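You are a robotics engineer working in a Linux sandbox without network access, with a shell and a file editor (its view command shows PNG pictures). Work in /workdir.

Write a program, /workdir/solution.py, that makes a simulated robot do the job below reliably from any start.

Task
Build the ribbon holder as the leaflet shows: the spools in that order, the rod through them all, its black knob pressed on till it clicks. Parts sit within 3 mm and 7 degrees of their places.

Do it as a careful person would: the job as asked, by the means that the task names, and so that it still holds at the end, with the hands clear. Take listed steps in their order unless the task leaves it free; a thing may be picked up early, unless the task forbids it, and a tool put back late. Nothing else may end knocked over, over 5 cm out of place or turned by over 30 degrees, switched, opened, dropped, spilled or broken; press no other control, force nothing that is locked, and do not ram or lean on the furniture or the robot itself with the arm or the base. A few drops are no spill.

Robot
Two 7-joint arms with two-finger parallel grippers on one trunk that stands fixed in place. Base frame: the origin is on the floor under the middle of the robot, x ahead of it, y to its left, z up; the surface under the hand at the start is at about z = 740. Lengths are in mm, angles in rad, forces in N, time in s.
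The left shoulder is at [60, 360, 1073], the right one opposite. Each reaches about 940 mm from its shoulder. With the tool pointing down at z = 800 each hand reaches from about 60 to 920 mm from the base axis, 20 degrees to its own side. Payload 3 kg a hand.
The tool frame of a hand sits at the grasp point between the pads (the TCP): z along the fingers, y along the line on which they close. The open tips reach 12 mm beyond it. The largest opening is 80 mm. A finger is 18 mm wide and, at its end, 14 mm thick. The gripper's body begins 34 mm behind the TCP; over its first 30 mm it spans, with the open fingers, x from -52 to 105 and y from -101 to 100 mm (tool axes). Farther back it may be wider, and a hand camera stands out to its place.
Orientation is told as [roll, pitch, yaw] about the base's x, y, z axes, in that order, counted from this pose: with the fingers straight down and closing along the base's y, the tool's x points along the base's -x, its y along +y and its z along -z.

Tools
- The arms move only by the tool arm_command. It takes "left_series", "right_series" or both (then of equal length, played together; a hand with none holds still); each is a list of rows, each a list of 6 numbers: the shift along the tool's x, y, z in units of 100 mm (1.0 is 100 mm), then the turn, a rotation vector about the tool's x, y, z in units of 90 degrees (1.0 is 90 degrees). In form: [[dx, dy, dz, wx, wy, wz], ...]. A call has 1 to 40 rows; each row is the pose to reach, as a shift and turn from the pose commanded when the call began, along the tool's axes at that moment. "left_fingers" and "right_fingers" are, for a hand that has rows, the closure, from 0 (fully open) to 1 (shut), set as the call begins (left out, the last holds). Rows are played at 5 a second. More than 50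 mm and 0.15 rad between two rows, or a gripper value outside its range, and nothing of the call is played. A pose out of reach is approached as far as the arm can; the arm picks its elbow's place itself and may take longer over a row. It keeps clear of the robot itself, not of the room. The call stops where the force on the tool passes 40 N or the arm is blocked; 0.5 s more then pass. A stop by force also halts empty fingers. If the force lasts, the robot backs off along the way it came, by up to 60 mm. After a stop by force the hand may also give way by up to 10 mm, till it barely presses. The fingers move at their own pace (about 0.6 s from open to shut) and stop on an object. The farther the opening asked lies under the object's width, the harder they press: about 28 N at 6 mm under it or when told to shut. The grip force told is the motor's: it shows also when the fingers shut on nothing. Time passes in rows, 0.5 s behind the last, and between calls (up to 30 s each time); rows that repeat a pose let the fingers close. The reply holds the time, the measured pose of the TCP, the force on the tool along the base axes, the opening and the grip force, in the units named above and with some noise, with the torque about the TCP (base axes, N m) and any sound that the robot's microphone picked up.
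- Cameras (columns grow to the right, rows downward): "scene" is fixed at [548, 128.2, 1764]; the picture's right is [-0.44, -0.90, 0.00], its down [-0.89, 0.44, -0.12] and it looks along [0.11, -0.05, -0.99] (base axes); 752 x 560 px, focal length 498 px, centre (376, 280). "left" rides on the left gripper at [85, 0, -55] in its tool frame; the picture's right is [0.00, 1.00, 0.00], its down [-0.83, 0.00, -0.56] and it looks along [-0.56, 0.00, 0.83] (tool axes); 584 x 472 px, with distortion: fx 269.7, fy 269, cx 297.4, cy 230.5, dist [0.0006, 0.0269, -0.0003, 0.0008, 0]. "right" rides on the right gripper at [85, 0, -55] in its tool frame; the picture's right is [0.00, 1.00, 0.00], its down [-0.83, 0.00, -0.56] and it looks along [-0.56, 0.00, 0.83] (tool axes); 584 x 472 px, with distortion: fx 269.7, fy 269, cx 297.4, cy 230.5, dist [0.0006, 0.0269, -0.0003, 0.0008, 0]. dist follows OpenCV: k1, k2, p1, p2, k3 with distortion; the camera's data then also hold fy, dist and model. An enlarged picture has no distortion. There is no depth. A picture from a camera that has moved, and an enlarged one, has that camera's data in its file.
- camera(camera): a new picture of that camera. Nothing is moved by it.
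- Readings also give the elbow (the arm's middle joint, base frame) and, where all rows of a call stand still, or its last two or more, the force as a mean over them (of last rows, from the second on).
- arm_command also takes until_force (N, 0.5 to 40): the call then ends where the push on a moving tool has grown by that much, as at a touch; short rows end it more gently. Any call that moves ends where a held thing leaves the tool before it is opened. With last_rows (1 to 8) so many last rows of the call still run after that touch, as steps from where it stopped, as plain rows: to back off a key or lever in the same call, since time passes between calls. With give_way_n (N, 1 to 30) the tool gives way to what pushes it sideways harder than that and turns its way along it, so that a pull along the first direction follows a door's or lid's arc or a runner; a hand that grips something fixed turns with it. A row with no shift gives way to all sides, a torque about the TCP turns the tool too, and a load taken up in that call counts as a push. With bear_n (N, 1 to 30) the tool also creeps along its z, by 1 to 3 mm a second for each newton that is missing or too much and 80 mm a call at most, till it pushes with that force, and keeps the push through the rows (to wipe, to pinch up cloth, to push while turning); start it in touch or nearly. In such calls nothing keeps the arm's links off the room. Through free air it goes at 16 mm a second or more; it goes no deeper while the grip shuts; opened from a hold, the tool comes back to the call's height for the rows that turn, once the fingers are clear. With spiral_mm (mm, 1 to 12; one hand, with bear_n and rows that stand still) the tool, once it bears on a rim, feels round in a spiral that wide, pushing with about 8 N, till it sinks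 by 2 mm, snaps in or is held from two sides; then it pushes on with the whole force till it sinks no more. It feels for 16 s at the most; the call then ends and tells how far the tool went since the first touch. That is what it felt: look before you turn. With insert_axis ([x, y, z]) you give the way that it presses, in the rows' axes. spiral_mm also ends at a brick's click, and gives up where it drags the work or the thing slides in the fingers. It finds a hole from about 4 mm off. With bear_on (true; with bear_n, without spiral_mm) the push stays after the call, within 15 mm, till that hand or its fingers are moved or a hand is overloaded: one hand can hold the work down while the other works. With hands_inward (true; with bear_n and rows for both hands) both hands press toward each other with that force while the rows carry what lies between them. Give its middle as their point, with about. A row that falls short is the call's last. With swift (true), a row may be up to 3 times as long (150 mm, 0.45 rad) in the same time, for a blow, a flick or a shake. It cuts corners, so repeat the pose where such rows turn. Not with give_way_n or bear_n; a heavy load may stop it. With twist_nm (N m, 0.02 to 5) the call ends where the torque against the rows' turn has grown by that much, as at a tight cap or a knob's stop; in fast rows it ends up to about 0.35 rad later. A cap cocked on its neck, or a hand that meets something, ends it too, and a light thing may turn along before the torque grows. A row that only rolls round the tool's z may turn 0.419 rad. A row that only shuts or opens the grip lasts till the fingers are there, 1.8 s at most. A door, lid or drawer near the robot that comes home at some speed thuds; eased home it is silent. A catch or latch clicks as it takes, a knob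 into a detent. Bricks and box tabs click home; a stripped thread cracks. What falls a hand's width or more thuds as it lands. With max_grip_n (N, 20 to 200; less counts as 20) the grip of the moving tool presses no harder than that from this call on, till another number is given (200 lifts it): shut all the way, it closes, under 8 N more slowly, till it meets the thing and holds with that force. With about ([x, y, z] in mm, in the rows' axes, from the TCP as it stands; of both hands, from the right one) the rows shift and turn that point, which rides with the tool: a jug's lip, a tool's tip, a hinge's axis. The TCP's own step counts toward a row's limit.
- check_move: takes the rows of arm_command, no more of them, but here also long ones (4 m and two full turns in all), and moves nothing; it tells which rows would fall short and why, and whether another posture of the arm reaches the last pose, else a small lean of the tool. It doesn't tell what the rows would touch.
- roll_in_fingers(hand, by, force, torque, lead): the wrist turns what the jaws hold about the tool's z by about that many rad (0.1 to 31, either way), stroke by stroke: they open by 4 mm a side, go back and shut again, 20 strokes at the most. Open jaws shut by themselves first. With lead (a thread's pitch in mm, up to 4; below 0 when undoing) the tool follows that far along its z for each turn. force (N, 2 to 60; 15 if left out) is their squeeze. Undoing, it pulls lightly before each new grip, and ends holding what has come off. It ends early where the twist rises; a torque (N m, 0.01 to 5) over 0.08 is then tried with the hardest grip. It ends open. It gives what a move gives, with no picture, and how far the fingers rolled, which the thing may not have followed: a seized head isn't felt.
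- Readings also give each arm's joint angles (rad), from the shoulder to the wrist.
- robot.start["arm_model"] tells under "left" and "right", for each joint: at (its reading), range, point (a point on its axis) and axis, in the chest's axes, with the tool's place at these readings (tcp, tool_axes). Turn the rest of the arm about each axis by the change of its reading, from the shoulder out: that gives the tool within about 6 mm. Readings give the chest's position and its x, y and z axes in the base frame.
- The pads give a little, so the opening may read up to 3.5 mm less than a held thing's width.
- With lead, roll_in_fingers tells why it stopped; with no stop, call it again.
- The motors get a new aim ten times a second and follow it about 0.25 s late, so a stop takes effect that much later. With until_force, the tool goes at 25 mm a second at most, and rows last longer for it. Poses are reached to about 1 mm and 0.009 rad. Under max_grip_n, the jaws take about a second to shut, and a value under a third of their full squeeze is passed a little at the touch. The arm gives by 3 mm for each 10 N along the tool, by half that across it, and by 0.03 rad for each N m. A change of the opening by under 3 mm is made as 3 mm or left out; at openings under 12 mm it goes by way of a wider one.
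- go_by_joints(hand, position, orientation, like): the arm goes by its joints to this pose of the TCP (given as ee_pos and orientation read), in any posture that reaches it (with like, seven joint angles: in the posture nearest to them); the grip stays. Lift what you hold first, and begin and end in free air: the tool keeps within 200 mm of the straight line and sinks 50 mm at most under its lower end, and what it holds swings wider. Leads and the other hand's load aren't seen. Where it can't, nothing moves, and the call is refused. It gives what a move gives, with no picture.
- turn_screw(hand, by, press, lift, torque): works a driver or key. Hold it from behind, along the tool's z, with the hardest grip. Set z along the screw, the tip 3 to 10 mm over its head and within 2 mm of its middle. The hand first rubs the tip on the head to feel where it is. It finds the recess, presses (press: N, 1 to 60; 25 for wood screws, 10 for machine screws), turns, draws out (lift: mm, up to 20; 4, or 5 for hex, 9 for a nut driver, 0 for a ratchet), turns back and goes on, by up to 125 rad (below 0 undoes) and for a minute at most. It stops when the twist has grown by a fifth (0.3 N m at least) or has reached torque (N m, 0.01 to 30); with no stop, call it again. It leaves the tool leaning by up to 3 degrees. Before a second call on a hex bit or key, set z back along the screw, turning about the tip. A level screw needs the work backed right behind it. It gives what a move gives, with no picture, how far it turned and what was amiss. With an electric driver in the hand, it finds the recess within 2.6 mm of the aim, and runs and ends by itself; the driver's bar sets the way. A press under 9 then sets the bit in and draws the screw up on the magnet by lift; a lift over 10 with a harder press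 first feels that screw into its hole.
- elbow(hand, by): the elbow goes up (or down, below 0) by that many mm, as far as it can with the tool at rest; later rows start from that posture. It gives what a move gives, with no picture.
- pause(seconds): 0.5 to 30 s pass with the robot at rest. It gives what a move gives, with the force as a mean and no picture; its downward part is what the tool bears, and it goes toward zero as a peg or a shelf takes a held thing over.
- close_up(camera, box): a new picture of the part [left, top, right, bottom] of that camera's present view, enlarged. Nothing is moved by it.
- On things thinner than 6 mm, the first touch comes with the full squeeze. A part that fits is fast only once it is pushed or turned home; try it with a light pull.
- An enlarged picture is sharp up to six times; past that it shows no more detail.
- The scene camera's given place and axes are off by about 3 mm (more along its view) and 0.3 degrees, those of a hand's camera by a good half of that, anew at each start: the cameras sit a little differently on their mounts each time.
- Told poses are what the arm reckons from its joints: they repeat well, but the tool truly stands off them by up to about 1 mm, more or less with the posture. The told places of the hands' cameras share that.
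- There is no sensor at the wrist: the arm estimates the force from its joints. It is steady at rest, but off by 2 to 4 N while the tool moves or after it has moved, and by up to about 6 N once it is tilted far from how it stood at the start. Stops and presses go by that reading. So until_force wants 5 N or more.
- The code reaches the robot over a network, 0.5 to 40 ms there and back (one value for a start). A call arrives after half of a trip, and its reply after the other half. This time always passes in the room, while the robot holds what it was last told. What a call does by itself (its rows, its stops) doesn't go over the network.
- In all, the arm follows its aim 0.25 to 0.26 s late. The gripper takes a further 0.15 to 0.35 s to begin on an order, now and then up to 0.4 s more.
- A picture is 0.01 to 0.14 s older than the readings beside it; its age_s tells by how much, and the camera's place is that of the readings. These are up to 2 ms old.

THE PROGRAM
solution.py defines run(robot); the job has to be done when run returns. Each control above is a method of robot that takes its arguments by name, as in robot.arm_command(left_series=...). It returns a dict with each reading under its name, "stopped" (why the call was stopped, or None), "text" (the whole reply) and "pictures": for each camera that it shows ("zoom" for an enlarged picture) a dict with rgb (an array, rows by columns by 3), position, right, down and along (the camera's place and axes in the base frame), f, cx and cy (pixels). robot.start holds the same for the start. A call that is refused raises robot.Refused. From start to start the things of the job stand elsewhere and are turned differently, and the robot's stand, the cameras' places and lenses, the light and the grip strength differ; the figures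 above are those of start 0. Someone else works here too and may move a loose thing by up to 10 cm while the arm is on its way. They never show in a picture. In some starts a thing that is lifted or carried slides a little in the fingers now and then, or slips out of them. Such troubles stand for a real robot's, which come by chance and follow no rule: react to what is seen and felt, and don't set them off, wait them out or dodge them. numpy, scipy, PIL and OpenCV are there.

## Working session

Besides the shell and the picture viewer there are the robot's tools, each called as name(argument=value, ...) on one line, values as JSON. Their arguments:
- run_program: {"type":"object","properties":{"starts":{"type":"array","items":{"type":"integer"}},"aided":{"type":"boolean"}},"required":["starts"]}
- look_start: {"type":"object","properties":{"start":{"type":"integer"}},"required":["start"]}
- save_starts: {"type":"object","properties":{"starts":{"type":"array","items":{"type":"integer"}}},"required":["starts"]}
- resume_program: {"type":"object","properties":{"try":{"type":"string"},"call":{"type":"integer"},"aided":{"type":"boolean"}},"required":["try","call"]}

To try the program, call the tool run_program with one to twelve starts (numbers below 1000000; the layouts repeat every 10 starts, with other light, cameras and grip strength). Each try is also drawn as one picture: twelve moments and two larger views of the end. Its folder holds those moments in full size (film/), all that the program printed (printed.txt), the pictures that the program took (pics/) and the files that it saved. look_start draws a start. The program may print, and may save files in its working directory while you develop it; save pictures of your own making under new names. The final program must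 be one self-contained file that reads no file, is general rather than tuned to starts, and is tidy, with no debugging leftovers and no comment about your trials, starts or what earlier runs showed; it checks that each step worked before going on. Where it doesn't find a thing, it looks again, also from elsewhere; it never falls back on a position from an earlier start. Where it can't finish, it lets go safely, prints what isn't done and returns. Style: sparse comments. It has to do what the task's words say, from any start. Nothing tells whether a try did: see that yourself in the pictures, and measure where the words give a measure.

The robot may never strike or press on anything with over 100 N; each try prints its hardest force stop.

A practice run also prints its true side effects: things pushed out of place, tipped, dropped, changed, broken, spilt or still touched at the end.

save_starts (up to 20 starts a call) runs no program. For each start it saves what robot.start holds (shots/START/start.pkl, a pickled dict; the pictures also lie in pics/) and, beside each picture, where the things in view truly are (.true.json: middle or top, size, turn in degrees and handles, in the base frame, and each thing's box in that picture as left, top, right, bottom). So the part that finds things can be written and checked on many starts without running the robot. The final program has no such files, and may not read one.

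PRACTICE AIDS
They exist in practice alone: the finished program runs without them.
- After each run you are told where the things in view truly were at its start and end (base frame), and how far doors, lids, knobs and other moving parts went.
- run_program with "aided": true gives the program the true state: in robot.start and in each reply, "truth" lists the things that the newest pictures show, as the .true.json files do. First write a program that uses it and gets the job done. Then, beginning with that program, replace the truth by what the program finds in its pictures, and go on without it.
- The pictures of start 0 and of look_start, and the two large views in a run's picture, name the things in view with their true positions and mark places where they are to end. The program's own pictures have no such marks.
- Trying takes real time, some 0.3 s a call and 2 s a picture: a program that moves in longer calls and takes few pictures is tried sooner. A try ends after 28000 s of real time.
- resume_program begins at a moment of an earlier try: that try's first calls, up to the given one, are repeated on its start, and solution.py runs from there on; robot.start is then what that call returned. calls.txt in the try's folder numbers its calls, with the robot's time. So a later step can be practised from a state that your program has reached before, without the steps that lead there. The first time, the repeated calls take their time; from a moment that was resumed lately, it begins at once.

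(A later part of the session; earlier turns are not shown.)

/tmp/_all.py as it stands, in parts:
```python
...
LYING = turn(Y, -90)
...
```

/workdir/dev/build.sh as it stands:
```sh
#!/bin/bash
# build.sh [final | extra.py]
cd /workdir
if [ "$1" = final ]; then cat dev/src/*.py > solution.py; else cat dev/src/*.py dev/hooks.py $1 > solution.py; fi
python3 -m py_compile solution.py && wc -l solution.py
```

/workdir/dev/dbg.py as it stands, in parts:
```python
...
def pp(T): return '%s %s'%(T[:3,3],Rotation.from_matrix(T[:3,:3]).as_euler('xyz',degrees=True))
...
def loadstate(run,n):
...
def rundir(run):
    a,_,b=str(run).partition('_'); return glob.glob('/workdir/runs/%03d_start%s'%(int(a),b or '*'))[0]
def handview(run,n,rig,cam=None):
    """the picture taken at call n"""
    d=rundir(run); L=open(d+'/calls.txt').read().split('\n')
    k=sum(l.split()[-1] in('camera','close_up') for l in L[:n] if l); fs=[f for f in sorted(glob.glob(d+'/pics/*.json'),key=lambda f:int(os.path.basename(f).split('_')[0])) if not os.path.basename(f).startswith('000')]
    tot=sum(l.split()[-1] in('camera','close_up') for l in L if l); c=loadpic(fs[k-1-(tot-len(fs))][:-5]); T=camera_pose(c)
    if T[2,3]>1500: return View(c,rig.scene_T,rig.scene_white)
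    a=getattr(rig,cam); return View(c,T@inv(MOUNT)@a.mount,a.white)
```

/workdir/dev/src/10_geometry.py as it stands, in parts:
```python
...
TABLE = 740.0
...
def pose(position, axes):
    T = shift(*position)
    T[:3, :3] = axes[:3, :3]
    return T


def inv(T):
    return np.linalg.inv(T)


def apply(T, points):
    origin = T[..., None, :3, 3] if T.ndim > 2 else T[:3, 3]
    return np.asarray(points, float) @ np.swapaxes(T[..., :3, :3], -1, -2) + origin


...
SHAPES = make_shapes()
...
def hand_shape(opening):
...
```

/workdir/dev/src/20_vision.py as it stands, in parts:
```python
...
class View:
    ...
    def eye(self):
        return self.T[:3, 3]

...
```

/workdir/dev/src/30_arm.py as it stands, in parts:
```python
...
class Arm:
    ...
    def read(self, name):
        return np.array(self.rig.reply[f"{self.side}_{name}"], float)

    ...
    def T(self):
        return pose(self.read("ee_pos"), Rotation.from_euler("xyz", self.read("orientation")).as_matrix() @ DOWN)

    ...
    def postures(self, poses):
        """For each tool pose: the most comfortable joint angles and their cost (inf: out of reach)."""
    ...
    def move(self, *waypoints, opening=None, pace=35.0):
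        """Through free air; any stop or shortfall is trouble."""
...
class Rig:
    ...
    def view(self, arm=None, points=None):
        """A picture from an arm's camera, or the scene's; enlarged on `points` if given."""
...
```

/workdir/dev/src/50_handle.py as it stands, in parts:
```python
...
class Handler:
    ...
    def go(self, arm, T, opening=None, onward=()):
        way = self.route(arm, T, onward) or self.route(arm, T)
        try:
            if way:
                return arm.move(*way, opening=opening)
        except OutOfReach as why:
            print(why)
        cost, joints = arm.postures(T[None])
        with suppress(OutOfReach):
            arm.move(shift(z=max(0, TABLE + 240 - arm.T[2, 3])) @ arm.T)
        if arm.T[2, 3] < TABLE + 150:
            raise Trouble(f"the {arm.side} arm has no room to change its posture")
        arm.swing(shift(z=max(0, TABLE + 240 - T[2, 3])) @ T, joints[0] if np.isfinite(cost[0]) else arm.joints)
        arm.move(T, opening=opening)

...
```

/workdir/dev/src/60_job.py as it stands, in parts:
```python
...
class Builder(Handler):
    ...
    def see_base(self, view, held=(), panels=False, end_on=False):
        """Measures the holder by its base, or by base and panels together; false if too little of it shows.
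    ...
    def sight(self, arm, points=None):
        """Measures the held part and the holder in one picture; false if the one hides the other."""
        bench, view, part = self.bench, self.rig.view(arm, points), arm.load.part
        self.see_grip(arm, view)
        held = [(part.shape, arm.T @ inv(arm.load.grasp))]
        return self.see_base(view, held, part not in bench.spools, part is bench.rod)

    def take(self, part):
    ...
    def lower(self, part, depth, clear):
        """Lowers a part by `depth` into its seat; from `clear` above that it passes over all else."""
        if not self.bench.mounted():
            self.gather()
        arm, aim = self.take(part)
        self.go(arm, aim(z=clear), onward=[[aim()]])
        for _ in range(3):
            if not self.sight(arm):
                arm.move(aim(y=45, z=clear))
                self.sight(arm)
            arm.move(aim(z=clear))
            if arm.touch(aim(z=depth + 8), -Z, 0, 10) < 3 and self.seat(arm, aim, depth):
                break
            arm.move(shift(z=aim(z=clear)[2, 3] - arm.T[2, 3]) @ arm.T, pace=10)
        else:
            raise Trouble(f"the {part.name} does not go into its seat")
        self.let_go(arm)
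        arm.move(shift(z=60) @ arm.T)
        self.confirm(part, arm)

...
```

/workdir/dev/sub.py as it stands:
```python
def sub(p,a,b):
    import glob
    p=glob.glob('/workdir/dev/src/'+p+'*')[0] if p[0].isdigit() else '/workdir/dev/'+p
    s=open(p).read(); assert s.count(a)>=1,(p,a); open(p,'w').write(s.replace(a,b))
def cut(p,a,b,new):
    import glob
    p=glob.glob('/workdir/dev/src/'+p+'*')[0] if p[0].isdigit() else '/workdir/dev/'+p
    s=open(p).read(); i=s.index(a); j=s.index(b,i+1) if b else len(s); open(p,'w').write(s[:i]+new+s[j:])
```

View /tmp/a.png

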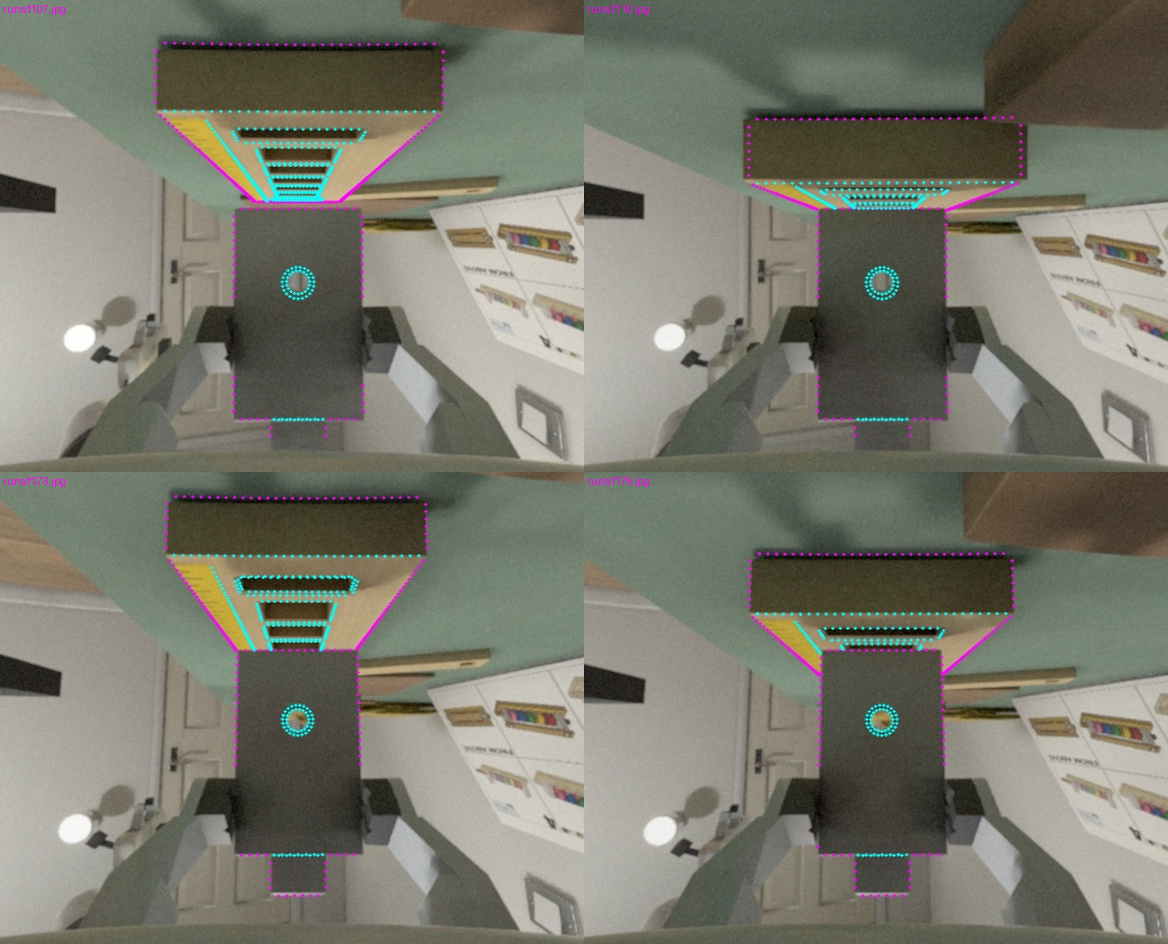

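```bash
cd /workdir; ls runs/047_start233/st*.pkl | tr '\n' ' '; cat > /tmp/t.py <<'EOF'
exec(open('dev/dbg.py').read())
B,b,rig=loadstate('47_233',162)
T0=b.base.T.copy(); print(pp(T0))
P={int(l.split()[0]):np.array(l.split()[2:14],float).reshape(3,4) for l in open(rundir('47_233')+'/postures.txt') if l.split()[1]=='1'}
for n,z in ((107,837),(110,815.6),(122,816.5),(134,815.9),(173,837),(176,816.3)):
    v=handview('47_233',n,rig,'left')
    tcp=v.T@inv(rig.left.mount); v.blockers=[(hand_shape(47),tcp)]
    held=[(SHAPES['panel'],pose((647.5,161.5,z),T0@LYING))]
    out=[]
    for e in (False,True):
        b.base.T=T0.copy(); B.see_base(v,held,True,e); out.append((inv(T0)@b.base.T)[:3,3])
    print(n,'eye',apply(inv(T0),v.eye),*out)
EOF
python3 /tmp/t.py
```

```text
runs/047_start233/st021.pkl runs/047_start233/st072.pkl runs/047_start233/st162.pkl runs/047_start233/st183.pkl runs/047_start233/st209.pkl runs/047_start233/st233.pkl runs/047_start233/st257.pkl runs/047_start233/st278.pkl runs/047_start233/st300.pkl runs/047_start233/st321.pkl runs/047_start233/st359.pkl runs/047_start233/st391.pkl runs/047_start233/st424.pkl runs/047_start233/st447.pkl [662.39  80.51 751.06] [  0.03   0.01 -80.48]
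107 eye [-187.62   -1.86   52.1 ] [1.64 0.21 0.56] [1.52 0.09 0.58]
110 eye [-188.66   -1.48   29.08] [6.06 0.21 0.57] [ 1.81 -0.14  0.68]
122 eye [-189.17   -1.5    30.79] [5.87 0.29 0.49] [ 0.85 -0.05  0.61]
134 eye [-188.72   -0.66   28.98] [5.46 0.14 0.44] [ 0.68 -0.05  0.55]
173 eye [-192.74    0.72   72.08] [0.85 0.89 0.36] [0.81 0.94 0.38]
176 eye [-193.21    0.29   50.37] [1.05 1.02 0.28] [0.96 0.97 0.3 ]
```

```bash
cd /workdir; python3 - <<'EOF'
exec(open('dev/sub.py').read())
sub('60','''        return self.see_base(view, held, part not in bench.spools, part is bench.rod)
''','''        return self.see_base(view, held, part not in bench.spools, part is bench.rod or view.eye[2] < TABLE + 56)
''')
sub('60','''                arm.move(aim(y=45, z=clear))
''','''                with suppress(OutOfReach):
                    arm.move(aim(y=45, z=clear))
''')
EOF
awk '($1+0>=55 && $1+0<=88)' runs/047_start240/log.txt | grep -v "check .* True\| base 0.[89]" | sed 's/  */ /g' | cut -c1-130; echo;  awk '($1+0>=308 && $1+0<=345)' runs/047_start243/log.txt | grep -v "check .* True\| base 0.[89]" | sed 's/  */ /g' | cut -c1-130
```

```text
 55 feel left hit short [ 0.3 -0.8 3.9] F [-0.9 -0.8 1.4]
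 59 look knob 0.85 [633.6 434.5 750. ] moved [-0.7 3.3 0.1] [ -0. -0.1 -90.1]
 59 restage first panel 16
 65 look panel 0.86 [ 726.6 -125.7 754.1] moved [-0.9 0.9 -1.1] [ 0.3 -0.4 0.2]
 67 feel right free short [-0.4 -0. 0.1] F [ 3.4 -2.7 2.5]
 69 TROUBLE in pick the fingers did not close on the first panel
 69 == clear_hands wall 331
 74 search first panel
 76 find first panel [ 663.4 -147.4 755.4] [1. 0.1 0. ]
 76 search rod
 78 find rod [ 654.9 -269.9 764. ] [ 1. 0. -0.]
 79 == lower first panel wall 366
 79 gather
 79 restage first panel 10
 79 drag first panel
 83 look panel 0.84 [ 663.7 -146.9 753.5] moved [ 0.3 0.5 -1.9] [-0.1 0.1 0. ]
 83 restage first panel 10
 83 drag first panel
 88 feel left hit short [ 0.6 -0.5 7.7] F [-2.6 0.8 -0.6]
 88 touch left -1.3

309 look knob 0.93 [607.3 -69.1 751. ] moved [ 0.3 0.1 -0. ] [179.7 0.7 -0.5]
317 look knob 0.95 [608.5 -70.2 751. ] moved [ 1.2 -1.1 0. ] [ 0. -0. -0.6]
319 feel left free short [ 0.5 0.5 -0.1] F [ 0.5 -0.6 0.9]
321 TROUBLE in pick the fingers did not close on the knob
321 == clear_hands wall 734
327 search knob
329 find knob [663.8 -63.5 751. ] [-1. -0.2 -0. ]
330 == press_knob wall 750
336 look knob 0.91 [661.9 -62.8 751. ] moved [-1.9 0.7 -0. ] [-0. 0. -1.1]
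338 feel left free short [0.7 0.5 0.3] F [ 0.4 -0.1 2.2]
340 picked knob left c3.6 [655.2 -64.4 757. ] y-166.8 t42.0 -> [644. 188.2 782.4] y99.9 t42.0 w20.9
344 grip 0.94 [640.3 206.6 806.5] moved [-0.1 -0.3 0. ] [0.8 0.1 0. ]
```

```bash
cd /workdir; dev/build.sh
```

```text
2423 solution.py
```

run_program(starts=[244,245,246,247,248,249,250,251,252,253,254,255])

```text
start 244: the program ran to its end; ended at 455 s after 322 calls; force stops 0; side effects: none; picture: runs/048_start244/film.png
truly, at the start (base frame, mm): ribbon holder base middle [769.0, -60.0, 751.0], turned -94.0 degrees; satin ribbon spool middle [790.0, 151.0, 771.0], turned 37.0 degrees; satin ribbon spool middle [702.0, 236.0, 771.0], turned 36.0 degrees; satin ribbon spool middle [793.0, 260.0, 771.0], turned 36.0 degrees; satin ribbon spool middle [700.0, 180.0, 771.0], turned 37.0 degrees; satin ribbon spool middle [791.0, 206.0, 771.0], turned 36.0 degrees; end panel middle [649.0, -174.0, 751.0], turned 75.0 degrees; end panel middle [849.0, -222.0, 754.0], turned 160.0 degrees; spool rod middle [732.0, -380.0, 764.0], turned -87.0 degrees; top rail middle [700.0, -311.0, 754.0], turned 3.0 degrees; rod knob middle [897.0, -98.0, 750.0], turned 33.0 degrees; holder parts board middle [727.0, -305.0, 752.0], turned -87.0 degrees; reel board middle [746.0, 207.0, 747.0], turned -91.0 degrees; yellow t-shirt middle [772.0, -573.0, 762.0], its own corners (two of the hem, then the upper outer ends) [[721.0, -580.0, 745.0], [740.0, -571.0, 742.0], [810.0, -630.0, 741.0], [688.0, -495.0, 741.0]], the middle of its top edge [820.0, -529.0, 742.0], 22% lying open
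truly, at the end (base frame, mm): ribbon holder base middle [630.0, 4.0, 751.0], turned -90.0 degrees; satin ribbon spool middle [630.0, 62.0, 778.0], turned 0.0 degrees; satin ribbon spool middle [630.0, 33.0, 778.0], turned 0.0 degrees; satin ribbon spool middle [630.0, 4.0, 778.0], turned -180.0 degrees; satin ribbon spool middle [630.0, -25.0, 778.0], turned 0.0 degrees; satin ribbon spool middle [631.0, -53.0, 778.0], turned 0.0 degrees; end panel middle [631.0, -79.0, 796.0], turned 79.0 degrees; end panel middle [630.0, 89.0, 796.0], turned -71.0 degrees; spool rod middle [631.0, 2.0, 778.0], turned 0.0 degrees; top rail middle [631.0, 5.0, 834.0], turned 90.0 degrees; rod knob middle [630.0, 105.0, 778.0], turned -180.0 degrees; holder parts board middle [727.0, -304.0, 752.0], turned -87.0 degrees
The ribbon holder is built.

start 245: the program ran to its end; ended at 529 s after 355 calls; force stops 0; side effects: none; picture: runs/048_start245/film.png
truly, at the start (base frame, mm): ribbon holder base middle [783.0, -45.0, 751.0], turned 48.0 degrees; satin ribbon spool middle [795.0, 148.0, 771.0], turned 38.0 degrees; satin ribbon spool middle [705.0, 231.0, 771.0], turned 38.0 degrees; satin ribbon spool middle [795.0, 258.0, 771.0], turned 38.0 degrees; satin ribbon spool middle [705.0, 175.0, 771.0], turned 38.0 degrees; satin ribbon spool middle [795.0, 203.0, 771.0], turned 38.0 degrees; end panel middle [608.0, -25.0, 746.0], turned 131.0 degrees; end panel middle [757.0, -229.0, 754.0], turned -14.0 degrees; spool rod middle [769.0, -379.0, 764.0], turned -90.0 degrees; top rail middle [741.0, -309.0, 754.0], turned 0.0 degrees; rod knob middle [645.0, -196.0, 758.0], turned 44.0 degrees; reel board middle [750.0, 203.0, 747.0], turned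 -90.0 degrees; holder parts board middle [768.0, -304.0, 752.0], turned -90.0 degrees
truly, at the end (base frame, mm): ribbon holder base middle [635.0, -16.0, 751.0], turned -90.0 degrees; satin ribbon spool middle [636.0, 41.0, 778.0], turned 0.0 degrees; satin ribbon spool middle [635.0, 12.0, 778.0], turned 0.0 degrees; satin ribbon spool middle [635.0, -16.0, 778.0], turned 0.0 degrees; satin ribbon spool middle [635.0, -45.0, 778.0], turned 0.0 degrees; satin ribbon spool middle [635.0, -74.0, 778.0], turned 0.0 degrees; end panel middle [636.0, 68.0, 796.0], turned -87.0 degrees; end panel middle [635.0, -100.0, 796.0], turned 87.0 degrees; spool rod middle [635.0, -19.0, 778.0], turned 0.0 degrees; top rail middle [636.0, -16.0, 834.0], turned 90.0 degrees; rod knob middle [636.0, 84.0, 778.0], turned 180.0 degrees
The ribbon holder is built.

start 246: the program ran to its end; ended at 472 s after 312 calls; force stops 0; side effects: none; picture: runs/048_start246/film.png
truly, at the start (base frame, mm): ribbon holder base middle [817.0, -93.0, 751.0], turned -19.0 degrees; satin ribbon spool middle [795.0, 98.0, 771.0], turned 38.0 degrees; satin ribbon spool middle [705.0, 181.0, 771.0], turned 38.0 degrees; satin ribbon spool middle [795.0, 208.0, 771.0], turned 38.0 degrees; satin ribbon spool middle [705.0, 125.0, 771.0], turned 38.0 degrees; satin ribbon spool middle [795.0, 153.0, 771.0], turned 38.0 degrees; end panel middle [586.0, -13.0, 746.0], turned -89.0 degrees; end panel middle [597.0, -155.0, 746.0], turned -103.0 degrees; spool rod middle [773.0, -451.0, 764.0], turned -94.0 degrees; top rail middle [751.0, -379.0, 754.0], turned -4.0 degrees; rod knob middle [662.0, -203.0, 750.0], turned -44.0 degrees; reel board middle [750.0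, 153.0, 747.0], turned -90.0 degrees; holder parts board middle [778.0, -376.0, 752.0], turned -94.0 degrees; yellow t-shirt middle [772.0, -623.0, 762.0], its own corners (two of the hem, then the upper outer ends) [[721.0, -630.0, 745.0], [740.0, -621.0, 742.0], [810.0, -680.0, 741.0], [688.0, -545.0, 741.0]], the middle of its top edge [820.0, -579.0, 742.0], 22% lying open
truly, at the end (base frame, mm): ribbon holder base middle [700.0, -69.0, 751.0], turned -71.0 degrees; satin ribbon spool middle [681.0, -15.0, 778.0], turned 19.0 degrees; satin ribbon spool middle [690.0, -42.0, 778.0], turned 19.0 degrees; satin ribbon spool middle [700.0, -69.0, 778.0], turned 19.0 degrees; satin ribbon spool middle [709.0, -97.0, 778.0], turned 19.0 degrees; satin ribbon spool middle [719.0, -124.0, 778.0], turned 19.0 degrees; end panel middle [728.0, -148.0, 796.0], turned 109.0 degrees; end panel middle [672.0, 10.0, 796.0], turned -70.0 degrees; spool rod middle [701.0, -72.0, 778.0], turned 19.0 degrees; top rail middle [700.0, -69.0, 834.0], turned 109.0 degrees; rod knob middle [667.0, 26.0, 778.0], turned 19.0 degrees
The ribbon holder is built.

start 247: the program ran to its end; ended at 647 s after 416 calls; force stops 0; side effects: none; picture: runs/048_start247/film.png
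truly, at the start (base frame, mm): ribbon holder base middle [745.0, -49.0, 751.0], turned -138.0 degrees; satin ribbon spool middle [795.0, 148.0, 771.0], turned 38.0 degrees; satin ribbon spool middle [705.0, 231.0, 771.0], turned 38.0 degrees; satin ribbon spool middle [795.0, 258.0, 771.0], turned 38.0 degrees; satin ribbon spool middle [705.0, 175.0, 771.0], turned 38.0 degrees; satin ribbon spool middle [795.0, 203.0, 771.0], turned 38.0 degrees; end panel middle [674.0, -223.0, 754.0], turned -5.0 degrees; end panel middle [888.0, -298.0, 752.0], turned -73.0 degrees; spool rod middle [726.0, -373.0, 764.0], turned -95.0 degrees; top rail middle [683.0, -286.0, 754.0], turned -2.0 degrees; rod knob middle [812.0, -309.0, 758.0], turned 63.0 degrees; holder parts board middle [732.0, -298.0, 752.0], turned -95.0 degrees; reel board middle [750.0, 203.0, 747.0], turned -90.0 degrees
truly, at the end (base frame, mm): ribbon holder base middle [631.0, -15.0, 751.0], turned -91.0 degrees; satin ribbon spool middle [631.0, 42.0, 778.0], turned 179.0 degrees; satin ribbon spool middle [631.0, 13.0, 778.0], turned -1.0 degrees; satin ribbon spool middle [630.0, -15.0, 778.0], turned -1.0 degrees; satin ribbon spool middle [630.0, -44.0, 778.0], turned 179.0 degrees; satin ribbon spool middle [630.0, -74.0, 778.0], turned -1.0 degrees; end panel middle [630.0, -99.0, 796.0], turned -91.0 degrees; end panel middle [632.0, 69.0, 796.0], turned 89.0 degrees; spool rod middle [631.0, -18.0, 778.0], turned -1.0 degrees; top rail middle [631.0, -16.0, 834.0], turned 89.0 degrees; rod knob middle [632.0, 86.0, 778.0], turned 179.0 degrees; holder parts board middle [732.0, -298.0, 752.0], turned -95.0 degrees
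The ribbon holder is built.

start 248: the program ran to its end; ended at 740 s after 479 calls; force stops 0; side effects: none; picture: runs/048_start248/film.png
truly, at the start (base frame, mm): ribbon holder base middle [809.0, -99.0, 751.0], turned -7.0 degrees; satin ribbon spool middle [795.0, 98.0, 771.0], turned 38.0 degrees; satin ribbon spool middle [705.0, 181.0, 771.0], turned 38.0 degrees; satin ribbon spool middle [795.0, 208.0, 771.0], turned 38.0 degrees; satin ribbon spool middle [705.0, 125.0, 771.0], turned 38.0 degrees; satin ribbon spool middle [795.0, 153.0, 771.0], turned 38.0 degrees; end panel middle [682.0, -265.0, 754.0], turned 57.0 degrees; end panel middle [628.0, -84.0, 746.0], turned -101.0 degrees; spool rod middle [751.0, -420.0, 764.0], turned -90.0 degrees; top rail middle [723.0, -350.0, 754.0], turned 0.0 degrees; rod knob middle [698.0, -497.0, 750.0], turned -16.0 degrees; reel board middle [750.0, 153.0, 747.0], turned -90.0 degrees; holder parts board middle [750.0, -345.0, 752.0], turned -90.0 degrees
truly, at the end (base frame, mm): ribbon holder base middle [630.0, -55.0, 751.0], turned -91.0 degrees; satin ribbon spool middle [631.0, 3.0, 778.0], turned -1.0 degrees; satin ribbon spool middle [631.0, -25.0, 778.0], turned -1.0 degrees; satin ribbon spool middle [630.0, -55.0, 778.0], turned -1.0 degrees; satin ribbon spool middle [630.0, -84.0, 778.0], turned 179.0 degrees; satin ribbon spool middle [629.0, -112.0, 778.0], turned -1.0 degrees; end panel middle [631.0, 29.0, 796.0], turned 89.0 degrees; end panel middle [629.0, -139.0, 796.0], turned -87.0 degrees; spool rod middle [630.0, -57.0, 778.0], turned -1.0 degrees; top rail middle [631.0, -54.0, 834.0], turned 89.0 degrees; rod knob middle [632.0, 46.0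, 778.0], turned 179.0 degrees
The ribbon holder is built.

start 249: the program ran to its end; ended at 585 s after 362 calls; force stops 0; side effects: none; picture: runs/048_start249/film.png
truly, at the start (base frame, mm): ribbon holder base middle [743.0, -144.0, 751.0], turned 136.0 degrees; satin ribbon spool middle [795.0, 48.0, 771.0], turned 38.0 degrees; satin ribbon spool middle [705.0, 131.0, 771.0], turned 38.0 degrees; satin ribbon spool middle [795.0, 158.0, 771.0], turned 38.0 degrees; satin ribbon spool middle [705.0, 75.0, 771.0], turned 38.0 degrees; satin ribbon spool middle [795.0, 103.0, 771.0], turned 38.0 degrees; end panel middle [917.0, -213.0, 746.0], turned 88.0 degrees; end panel middle [764.0, -325.0, 754.0], turned -175.0 degrees; spool rod middle [751.0, -470.0, 764.0], turned -90.0 degrees; top rail middle [707.0, -408.0, 754.0], turned -1.0 degrees; rod knob middle [668.0, -325.0, 758.0], turned 76.0 degrees; holder parts board middle [750.0, -395.0, 752.0], turned -90.0 degrees
truly, at the end (base frame, mm): ribbon holder base middle [630.0, -112.0, 751.0], turned -90.0 degrees; satin ribbon spool middle [630.0, -54.0, 778.0], turned 0.0 degrees; satin ribbon spool middle [630.0, -83.0, 778.0], turned 0.0 degrees; satin ribbon spool middle [630.0, -112.0, 778.0], turned 0.0 degrees; satin ribbon spool middle [630.0, -140.0, 778.0], turned 180.0 degrees; satin ribbon spool middle [630.0, -170.0, 778.0], turned 0.0 degrees; end panel middle [630.0, -196.0, 796.0], turned -90.0 degrees; end panel middle [631.0, -28.0, 796.0], turned 90.0 degrees; spool rod middle [630.0, -114.0, 778.0], turned 0.0 degrees; top rail middle [631.0, -111.0, 834.0], turned 90.0 degrees; rod knob middle [631.0, -11.0, 778.0], turned 0.0 degrees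; holder parts board middle [750.0, -397.0, 752.0], turned -89.0 degrees
The ribbon holder is built.

start 250: the program ran to its end; ended at 549 s after 360 calls; force stops 0; side effects: none; picture: runs/048_start250/film.png
truly, at the start (base frame, mm): ribbon holder base middle [733.0, 63.0, 751.0], turned 51.0 degrees; satin ribbon spool middle [795.0, 248.0, 771.0], turned 38.0 degrees; satin ribbon spool middle [705.0, 331.0, 771.0], turned 38.0 degrees; satin ribbon spool middle [795.0, 358.0, 771.0], turned 38.0 degrees; satin ribbon spool middle [705.0, 275.0, 771.0], turned 38.0 degrees; satin ribbon spool middle [795.0, 303.0, 771.0], turned 38.0 degrees; end panel middle [600.0, 256.0, 746.0], turned 88.0 degrees; end panel middle [727.0, -127.0, 754.0], turned 3.0 degrees; spool rod middle [751.0, -270.0, 764.0], turned -90.0 degrees; top rail middle [723.0, -200.0, 754.0], turned 0.0 degrees; rod knob middle [897.0, 101.0, 750.0], turned -15.0 degrees; holder parts board middle [750.0, -195.0, 752.0], turned -90.0 degrees; reel board middle [750.0, 303.0, 747.0], turned -90.0 degrees
truly, at the end (base frame, mm): ribbon holder base middle [662.0, 63.0, 751.0], turned -81.0 degrees; satin ribbon spool middle [653.0, 120.0, 778.0], turned 9.0 degrees; satin ribbon spool middle [658.0, 92.0, 778.0], turned 9.0 degrees; satin ribbon spool middle [662.0, 63.0, 778.0], turned 9.0 degrees; satin ribbon spool middle [667.0, 35.0, 778.0], turned -171.0 degrees; satin ribbon spool middle [671.0, 6.0, 778.0], turned 9.0 degrees; end panel middle [649.0, 146.0, 796.0], turned -79.0 degrees; end panel middle [676.0, -19.0, 796.0], turned 100.0 degrees; spool rod middle [663.0, 61.0, 778.0], turned 9.0 degrees; top rail middle [662.0, 64.0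, 834.0], turned 99.0 degrees; rod knob middle [646.0, 163.0, 778.0], turned -171.0 degrees; yellow t-shirt middle [764.0, -491.0, 761.0], its own corners (two of the hem, then the upper outer ends) [[715.0, -493.0, 745.0], [731.0, -488.0, 742.0], [806.0, -540.0, 741.0], [676.0, -415.0, 741.0]], the middle of its top edge [807.0, -448.0, 742.0], 23% lying open
The ribbon holder is built.

start 251: the program ran to its end; ended at 1644 s after 1324 calls; force stops 0; side effects: none; picture: runs/048_start251/film.png
truly, at the start (base frame, mm): ribbon holder base middle [796.0, -159.0, 751.0], turned -102.0 degrees; satin ribbon spool middle [795.0, 48.0, 771.0], turned 38.0 degrees; satin ribbon spool middle [705.0, 131.0, 771.0], turned 38.0 degrees; satin ribbon spool middle [795.0, 158.0, 771.0], turned 38.0 degrees; satin ribbon spool middle [705.0, 75.0, 771.0], turned 38.0 degrees; satin ribbon spool middle [795.0, 103.0, 771.0], turned 38.0 degrees; end panel middle [935.0, -267.0, 746.0], turned -121.0 degrees; end panel middle [637.0, -177.0, 746.0], turned 7.0 degrees; spool rod middle [730.0, -497.0, 764.0], turned -91.0 degrees; top rail middle [704.0, -383.0, 754.0], turned -151.0 degrees; rod knob middle [633.0, -278.0, 750.0], turned -91.0 degrees; holder parts board middle [730.0, -421.0, 752.0], turned -91.0 degrees; reel board middle [750.0, 103.0, 747.0], turned -90.0 degrees
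truly, at the end (base frame, mm): ribbon holder base middle [630.0, -117.0, 751.0], turned -90.0 degrees; satin ribbon spool middle [631.0, -59.0, 778.0], turned -1.0 degrees; satin ribbon spool middle [630.0, -88.0, 778.0], turned 180.0 degrees; satin ribbon spool middle [630.0, -117.0, 778.0], turned 179.0 degrees; satin ribbon spool middle [630.0, -147.0, 778.0], turned 180.0 degrees; satin ribbon spool middle [630.0, -175.0, 778.0], turned 180.0 degrees; end panel middle [631.0, -33.0, 796.0], turned 89.0 degrees; end panel middle [630.0, -201.0, 796.0], turned -91.0 degrees; spool rod middle [630.0, -120.0, 778.0], turned 0.0 degrees; top rail middle [772.0, -414.0, 754.0], turned -156.0 degrees; holder parts board middle [731.0, -420.0, 752.0], turned -91.0 degrees
DEV STOP

start 252: the program ran to its end; ended at 589 s after 380 calls; force stops 0; side effects: none; picture: runs/048_start252/film.png
truly, at the start (base frame, mm): ribbon holder base middle [756.0, -77.0, 751.0], turned -113.0 degrees; satin ribbon spool middle [795.0, 98.0, 771.0], turned 38.0 degrees; satin ribbon spool middle [705.0, 181.0, 771.0], turned 38.0 degrees; satin ribbon spool middle [795.0, 208.0, 771.0], turned 38.0 degrees; satin ribbon spool middle [705.0, 125.0, 771.0], turned 38.0 degrees; satin ribbon spool middle [795.0, 153.0, 771.0], turned 38.0 degrees; end panel middle [866.0, -282.0, 754.0], turned 13.0 degrees; end panel middle [612.0, -178.0, 746.0], turned -94.0 degrees; spool rod middle [757.0, -457.0, 764.0], turned -87.0 degrees; top rail middle [726.0, -388.0, 754.0], turned 3.0 degrees; rod knob middle [636.0, -331.0, 758.0], turned -115.0 degrees; reel board middle [750.0, 153.0, 747.0], turned -90.0 degrees; holder parts board middle [753.0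, -382.0, 752.0], turned -87.0 degrees; yellow t-shirt middle [772.0, -623.0, 762.0], its own corners (two of the hem, then the upper outer ends) [[721.0, -630.0, 745.0], [740.0, -621.0, 742.0], [810.0, -680.0, 741.0], [688.0, -545.0, 741.0]], the middle of its top edge [820.0, -579.0, 742.0], 22% lying open
truly, at the end (base frame, mm): ribbon holder base middle [688.0, -64.0, 751.0], turned -70.0 degrees; satin ribbon spool middle [668.0, -10.0, 778.0], turned -160.0 degrees; satin ribbon spool middle [678.0, -37.0, 778.0], turned -160.0 degrees; satin ribbon spool middle [688.0, -64.0, 778.0], turned -160.0 degrees; satin ribbon spool middle [698.0, -91.0, 778.0], turned 20.0 degrees; satin ribbon spool middle [708.0, -118.0, 778.0], turned 20.0 degrees; end panel middle [659.0, 15.0, 796.0], turned -70.0 degrees; end panel middle [717.0, -143.0, 796.0], turned 110.0 degrees; spool rod middle [689.0, -66.0, 778.0], turned 20.0 degrees; top rail middle [688.0, -64.0, 834.0], turned -70.0 degrees; rod knob middle [653.0, 31.0, 778.0], turned 20.0 degrees; holder parts board middle [753.0, -384.0, 752.0], turned -87.0 degrees
The ribbon holder is built.

start 253: the program ran to its end; ended at 1023 s after 643 calls; force stops 2, the hardest at 40 N; side effects: none; picture: runs/048_start253/film.png
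truly, at the start (base frame, mm): ribbon holder base middle [824.0, 80.0, 751.0], turned 47.0 degrees; satin ribbon spool middle [795.0, 248.0, 771.0], turned 38.0 degrees; satin ribbon spool middle [705.0, 331.0, 771.0], turned 38.0 degrees; satin ribbon spool middle [795.0, 358.0, 771.0], turned 38.0 degrees; satin ribbon spool middle [705.0, 275.0, 771.0], turned 38.0 degrees; satin ribbon spool middle [795.0, 303.0, 771.0], turned 38.0 degrees; end panel middle [628.0, 137.0, 746.0], turned 2.0 degrees; end panel middle [632.0, -3.0, 746.0], turned -91.0 degrees; spool rod middle [784.0, -278.0, 764.0], turned -80.0 degrees; top rail middle [745.0, -214.0, 754.0], turned 10.0 degrees; rod knob middle [645.0, -290.0, 758.0], turned 105.0 degrees; holder parts board middle [770.0, -204.0, 752.0], turned -80.0 degrees; yellow t-shirt middle [772.0, -473.0, 762.0], its own corners (two of the hem, then the upper outer ends) [[721.0, -480.0, 745.0], [740.0, -471.0, 742.0], [810.0, -530.0, 741.0], [688.0, -395.0, 741.0]], the middle of its top edge [820.0, -429.0, 742.0], 22% lying open
truly, at the end (base frame, mm): ribbon holder base middle [712.0, 23.0, 751.0], turned -110.0 degrees; satin ribbon spool middle [732.0, 78.0, 778.0], turned -20.0 degrees; satin ribbon spool middle [722.0, 50.0, 778.0], turned -20.0 degrees; satin ribbon spool middle [712.0, 23.0, 778.0], turned -20.0 degrees; satin ribbon spool middle [703.0, -4.0, 778.0], turned -20.0 degrees; satin ribbon spool middle [693.0, -31.0, 778.0], turned -20.0 degrees; end panel middle [685.0, -56.0, 796.0], turned -110.0 degrees; end panel middle [741.0, 102.0, 796.0], turned 71.0 degrees; spool rod middle [712.0, 21.0, 778.0], turned -20.0 degrees; top rail middle [712.0, 23.0, 834.0], turned -110.0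 degrees; rod knob middle [746.0, 118.0, 778.0], turned 160.0 degrees
The ribbon holder is built.

start 254: the program ran to its end; ended at 491 s after 341 calls; force stops 0; side effects: none; picture: runs/048_start254/film.png
truly, at the start (base frame, mm): ribbon holder base middle [769.0, -60.0, 751.0], turned -94.0 degrees; satin ribbon spool middle [790.0, 151.0, 771.0], turned 37.0 degrees; satin ribbon spool middle [702.0, 236.0, 771.0], turned 36.0 degrees; satin ribbon spool middle [793.0, 260.0, 771.0], turned 36.0 degrees; satin ribbon spool middle [700.0, 180.0, 771.0], turned 37.0 degrees; satin ribbon spool middle [791.0, 206.0, 771.0], turned 36.0 degrees; end panel middle [649.0, -174.0, 751.0], turned 75.0 degrees; end panel middle [849.0, -222.0, 754.0], turned 160.0 degrees; spool rod middle [732.0, -380.0, 764.0], turned -87.0 degrees; top rail middle [700.0, -311.0, 754.0], turned 3.0 degrees; rod knob middle [897.0, -98.0, 750.0], turned 33.0 degrees; reel board middle [746.0, 207.0, 747.0], turned -91.0 degrees; holder parts board middle [727.0, -305.0, 752.0], turned -87.0 degrees
truly, at the end (base frame, mm): ribbon holder base middle [630.0, 5.0, 751.0], turned -90.0 degrees; satin ribbon spool middle [630.0, 62.0, 778.0], turned 0.0 degrees; satin ribbon spool middle [630.0, 34.0, 778.0], turned 0.0 degrees; satin ribbon spool middle [630.0, 5.0, 778.0], turned 0.0 degrees; satin ribbon spool middle [630.0, -25.0, 778.0], turned 0.0 degrees; satin ribbon spool middle [631.0, -54.0, 778.0], turned 0.0 degrees; end panel middle [631.0, -79.0, 796.0], turned -90.0 degrees; end panel middle [630.0, 89.0, 796.0], turned 90.0 degrees; spool rod middle [631.0, 2.0, 778.0], turned 0.0 degrees; top rail middle [631.0, 5.0, 834.0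], turned 90.0 degrees; rod knob middle [630.0, 106.0, 778.0], turned -180.0 degrees; holder parts board middle [727.0, -304.0, 752.0], turned -87.0 degrees
The ribbon holder is built.

start 255: the program ran to its end; ended at 605 s after 406 calls; force stops 0; side effects: none; picture: runs/048_start255/film.png
truly, at the start (base frame, mm): ribbon holder base middle [783.0, -45.0, 751.0], turned 48.0 degrees; satin ribbon spool middle [795.0, 148.0, 771.0], turned 38.0 degrees; satin ribbon spool middle [705.0, 231.0, 771.0], turned 38.0 degrees; satin ribbon spool middle [795.0, 258.0, 771.0], turned 38.0 degrees; satin ribbon spool middle [705.0, 175.0, 771.0], turned 38.0 degrees; satin ribbon spool middle [795.0, 203.0, 771.0], turned 38.0 degrees; end panel middle [608.0, -25.0, 746.0], turned 131.0 degrees; end panel middle [757.0, -229.0, 754.0], turned -14.0 degrees; spool rod middle [769.0, -379.0, 764.0], turned -90.0 degrees; top rail middle [741.0, -309.0, 754.0], turned 0.0 degrees; rod knob middle [645.0, -196.0, 758.0], turned 44.0 degrees; holder parts board middle [768.0, -304.0, 752.0], turned -90.0 degrees; reel board middle [750.0, 203.0, 747.0], turned -90.0 degrees; yellow t-shirt middle [772.0, -573.0, 762.0], its own corners (two of the hem, then the upper outer ends) [[721.0, -580.0, 745.0], [740.0, -571.0, 742.0], [810.0, -630.0, 741.0], [688.0, -495.0, 741.0]], the middle of its top edge [820.0, -529.0, 742.0], 22% lying open
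truly, at the end (base frame, mm): ribbon holder base middle [632.0, -16.0, 751.0], turned -90.0 degrees; satin ribbon spool middle [632.0, 42.0, 778.0], turned 0.0 degrees; satin ribbon spool middle [632.0, 13.0, 778.0], turned 0.0 degrees; satin ribbon spool middle [632.0, -16.0, 778.0], turned 0.0 degrees; satin ribbon spool middle [632.0, -45.0, 778.0], turned 0.0 degrees; satin ribbon spool middle [632.0, -74.0, 778.0], turned -180.0 degrees; end panel middle [632.0, 68.0, 796.0], turned 89.0 degrees; end panel middle [632.0, -100.0, 796.0], turned -88.0 degrees; spool rod middle [632.0, -19.0, 778.0], turned 0.0 degrees; top rail middle [633.0, -16.0, 834.0], turned -90.0 degrees; rod knob middle [632.0, 84.0, 778.0], turned 0.0 degrees
The ribbon holder is built.
```

```bash
cd /workdir; grep -n "== press_knob" runs/048_start251/log.txt | head -3; grep -v "check .* True\| base 0.[89]\|noreach" runs/048_start251/log.txt | awk '/== press_knob/{f=1} f' | head -60 | sed 's/  */ /g' | cut -c1-140; grep -n "knob" runs/048_start251/log.txt | head -12 | sed 's/  */ /g' | cut -c1-140
```

```text
159:297  == press_knob  wall 810
203:394  == press_knob  wall 1081
259:511  == press_knob  wall 1272
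297 == press_knob wall 810
297 restage knob 30
304 look knob 0.93 [ 633.9 -278.4 750. ] moved [-0.7 1.5 -0. ] [-0. 0. -0.]
306 feel right free short [ 0.1 0.4 -0.1] F [ 1.8 -1. 1.1]
308 picked knob right c0.5 [ 633.9 -279. 756.1] y89.8 t-20.0 -> [615.8 227.4 756.1] y74.8 t-20.0 w21.4
311 grip 0.90 [615.7 227.7 781.8] moved [-0.2 0.1 -0. ] [-0.4 0.1 -0. ]
313 feel right hit short [0.4 0.4 3. ] F [ 0.8 -1.4 2.8]
317 look knob 0.89 [615.7 228.2 750. ] moved [-0.7 -0.2 1. ] [ 0.1 0.2 -75.1]
324 look knob 0.86 [615.4 230.2 750. ] moved [-0.3 2. 0. ] [-0. 0. 0.]
326 feel left free short [-0. -0.8 0.4] F [1.6 0.7 0.6]
328 picked knob left c3.3 [615.4 230.8 759. ] y-89.8 t-27.8 -> [630.9 -7.9 778.2] y89.7 t62.4 w21.1
330 STOP stopped in row 16 (left hand): the held thing left the tool; the commanded pose is now the
330 SOUND heard: thud
330 TROUBLE in press_knob the left arm stopped on its way: stopped in row 16 (left hand): the held thing left the tool; the commanded pose i
330 == clear_hands wall 961
331 TROUBLE the knob slipped out of the fingers
334 elbow left
337 search knob
338 find knob False False
338 find knob False False
341 find knob False False
341 find knob False False
344 find knob False False
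344 find knob False False
351 find knob False False
353 find knob False False
358 find knob False False
358 find knob False False
363 find knob False False
363 find knob False False
368 find knob False False
368 find knob False False
372 find knob False False
373 find knob False False
378 find knob False False
378 find knob False False
383 find knob False False
383 find knob False False
388 find knob False False
388 find knob False False
393 find knob False False
393 find knob False False
393 TROUBLE in search the knob is nowhere to be seen
394 == press_knob wall 1081
394 search knob
397 find knob False False
397 find knob False False
400 find knob False False
400 find knob False False
403 find knob False False
403 find knob False False
410 find knob False False
412 find knob False False
417 find knob False False
417 find knob False False
422 find knob False False
422 find knob False False
427 find knob False False
427 find knob False False
431 find knob False False
14: 21 find knob [ 634.5 -280. 750. ] [-0. -0. 1.]
159:297 == press_knob wall 810
160:297 restage knob 30
161:304 look knob 0.93 [ 633.9 -278.4 750. ] moved [-0.7 1.5 -0. ] [-0. 0. -0.]
163:308 picked knob right c0.5 [ 633.9 -279. 756.1] y89.8 t-20.0 -> [615.8 227.4 756.1] y74.8 t-20.0 w21.4
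166:317 look knob 0.89 [615.7 228.2 750. ] moved [-0.7 -0.2 1. ] [ 0.1 0.2 -75.1]
167:324 look knob 0.86 [615.4 230.2 750. ] moved [-0.3 2. 0. ] [-0. 0. 0.]
169:328 picked knob left c3.3 [615.4 230.8 759. ] y-89.8 t-27.8 -> [630.9 -7.9 778.2] y89.7 t62.4 w21.1
172:330 TROUBLE in press_knob the left arm stopped on its way: stopped in row 16 (left hand): the held thing left the tool; the commanded po
174:331 TROUBLE the knob slipped out of the fingers
177:337 search knob
178:338 find knob False False
```

```bash
cd /workdir; grep -v "check .* True\| base 0.[89]\|noreach\|grip 0.[89]\|feel .* free" runs/048_start253/log.txt | awk '$1+0>=20' | head -75 | sed 's/  */ /g' | cut -c1-140
```

```text
 20 find rod [ 692.3 -298.4 764. ] [ 1. 0.2 -0. ]
 21 find knob False False
 22 find knob [ 646.7 -294.2 762.2] [0.8 0.6 0. ]
 22 mounts ['[-0.4 -0. 1.2] [ 0. -0. -0.]', '[-1.1 1.6 1.5] [ 0. -0. -0.]']
 22 == lay_base wall 155
 22 shove_aside first panel 
 22 restage first panel 24
 26 look panel 0.89 [632.5 -4.1 745.7] moved [-1.7 0.2 -0.3] [-0. 0. -0.1]
 30 picked first panel right c0.1 [632.2 -18. 753.7] y88.9 t-0.1 -> [ 636. -614. 754.] y90.0 t-0.2 w47.1
 35 feel right hit short [-0. 0.4 3.5] F [ 1.3 -2.1 3.1]
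 38 look panel 0.87 [ 635.6 -601.3 745.4] moved [-0.4 -1.7 -0.1] [-0.1 -0.3 0. ]
 48 picked base left c1.9 [824.1 80. 764.5] y-43.3 t-12.2 -> [710.6 19.8 765.2] y160.0 t-12.2 w34.8
 50 STOP stopped in row 22 (left hand): the held thing left the tool; the commanded pose is now the
 50 TROUBLE in lay_base the left arm stopped on its way: stopped in row 22 (left hand): the held thing left the tool; the commanded pose is 
 50 == clear_hands wall 245
 51 TROUBLE the base slipped out of the fingers
 55 elbow left
 57 search base
 59 find base [740.2 32.1 752.9] [ 0.3 -1. 0. ]
 61 == lay_base wall 298
 70 picked base left c0.0 [738.5 32.7 763.1] y16.8 t0.1 -> [709.8 20.1 763.9] y-20.3 t0.2 w34.8
 75 feel left hit short [ 0.2 -0.2 3.7] F [ 1.3 -1.5 -2.2]
 78 == lower first panel wall 336
 78 gather
 78 shove_aside knob 
 78 restage knob 30
 85 look knob 0.83 [ 645.1 -290.6 758. ] moved [-1.7 3.6 -4.2] [106.3 35.1 106.3]
 85 TROUBLE in pick there is no way to take the knob
 85 == clear_hands wall 387
 91 == lower first panel wall 403
 91 gather
 91 shove_aside top rail 
 91 restage top rail 1
 95 look rail 0.95 [ 744.9 -214. 754.4] moved [ 5.4 5.4 -4.8] [ 2.3 -1.3 -1. ]
 99 picked top rail right c4.7 [ 784.8 -206.9 763.3] y10.2 t8.1 -> [ 624. -381.5 754.9] y90.1 t8.1 w33.2
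104 feel right hit short [0.5 0.2 3.3] F [-1.2 -1. 2.1]
107 look rail 0.94 [ 624.4 -423.7 745.9] moved [-0.2 -1.9 0.5] [0.1 0. 0.1]
112 look panel 0.84 [ 635.7 -600.5 745.8] moved [0.1 0.8 0.4] [ 0.1 -0. -0.2]
116 picked first panel right c2.8 [ 635.6 -617.6 756. ] y-90.7 t43.9 -> [735.2 89.2 818.8] y70.1 t-46.1 w47.1
132 == lower second panel wall 485
132 restage second panel 30
134 elbow right
139 look panel 0.93 [628.4 136.1 745.3] moved [-1.3 0.1 -0.7] [-0. 0.1 -0.1]
143 picked second panel left c0.3 [642.9 136.7 755.2] y2.2 t8.1 -> [632. 162.5 755.9] y90.0 t8.0 w47.1
145 STOP stopped in row 5 (left hand): the held thing left the tool; the commanded pose is now the 
145 TROUBLE in restage the left arm stopped on its way: stopped in row 5 (left hand): the held thing left the tool; the commanded pose is no
145 == clear_hands wall 514
146 TROUBLE the second panel slipped out of the fingers
151 search second panel
153 find second panel [662.8 143.7 746. ] [ 1. -0. 0.]
154 == lower second panel wall 533
154 restage second panel 30
158 look panel 0.94 [661.3 143.8 745.1] moved [-1.5 0.1 -0.9] [-0. 0.1 -0. ]
162 picked second panel left c0.8 [664.3 143.8 753.7] y-0.5 t3.6 -> [632. 151. 754.6] y90.0 t3.6 w47.1
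167 feel left hit short [0.4 0.4 3. ] F [0.5 0.2 1.8]
170 look panel 0.89 [632.4 148.8 745. ] moved [-0. 0.4 0. ] [ 0.2 -0.1 0.1]
174 look panel 0.93 [632.4 148.1 744.9] moved [ 0. -0.7 -0.1] [-0. 0. -0.]
178 picked second panel left c3.6 [632.3 164.2 756.4] y90.1 t43.9 -> [686.3 -47.6 817.8] y-109.7 t-46.2 w47.1
185 grip 0.76 [682.1 -60.4 815.7] moved [-0. -0. -0.] [-0.1 0. 0. ]
191 grip 0.77 [681.3 -59.8 796. ] moved [-0. 0. 0.] [-0. 0. 0.]
194 == lower red spool wall 609
198 look red 0.93 [795.5 247.5 770.2] moved [-1.6 -0.7 -1. ] [-0.1 0. -0.6]
202 picked red spool left c1.0 [795.5 245.8 776.3] y-90.1 t17.6 -> [728.4 71.5 783.1] y-109.7 t17.7 w49.0
204 STOP stopped in row 9 (left hand): the held thing left the tool; the commanded pose is now the 
204 SOUND heard: thud
204 TROUBLE in lower the left arm stopped on its way: stopped in row 9 (left hand): the held thing left the tool; the commanded pose is now 
204 == clear_hands wall 623
205 TROUBLE the red spool slipped out of the fingers
207 elbow left
210 search red spool
212 find red spool [759.8 147.9 751.1] [0. 0. 1.]
213 == lower red spool wall 642
213 restage red spool 30
213 drag red spool
217 look red 0.96 [757. 148. 749.6] moved [-2.9 0.1 -1.5] [-0. 0.1 -0.1]
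```

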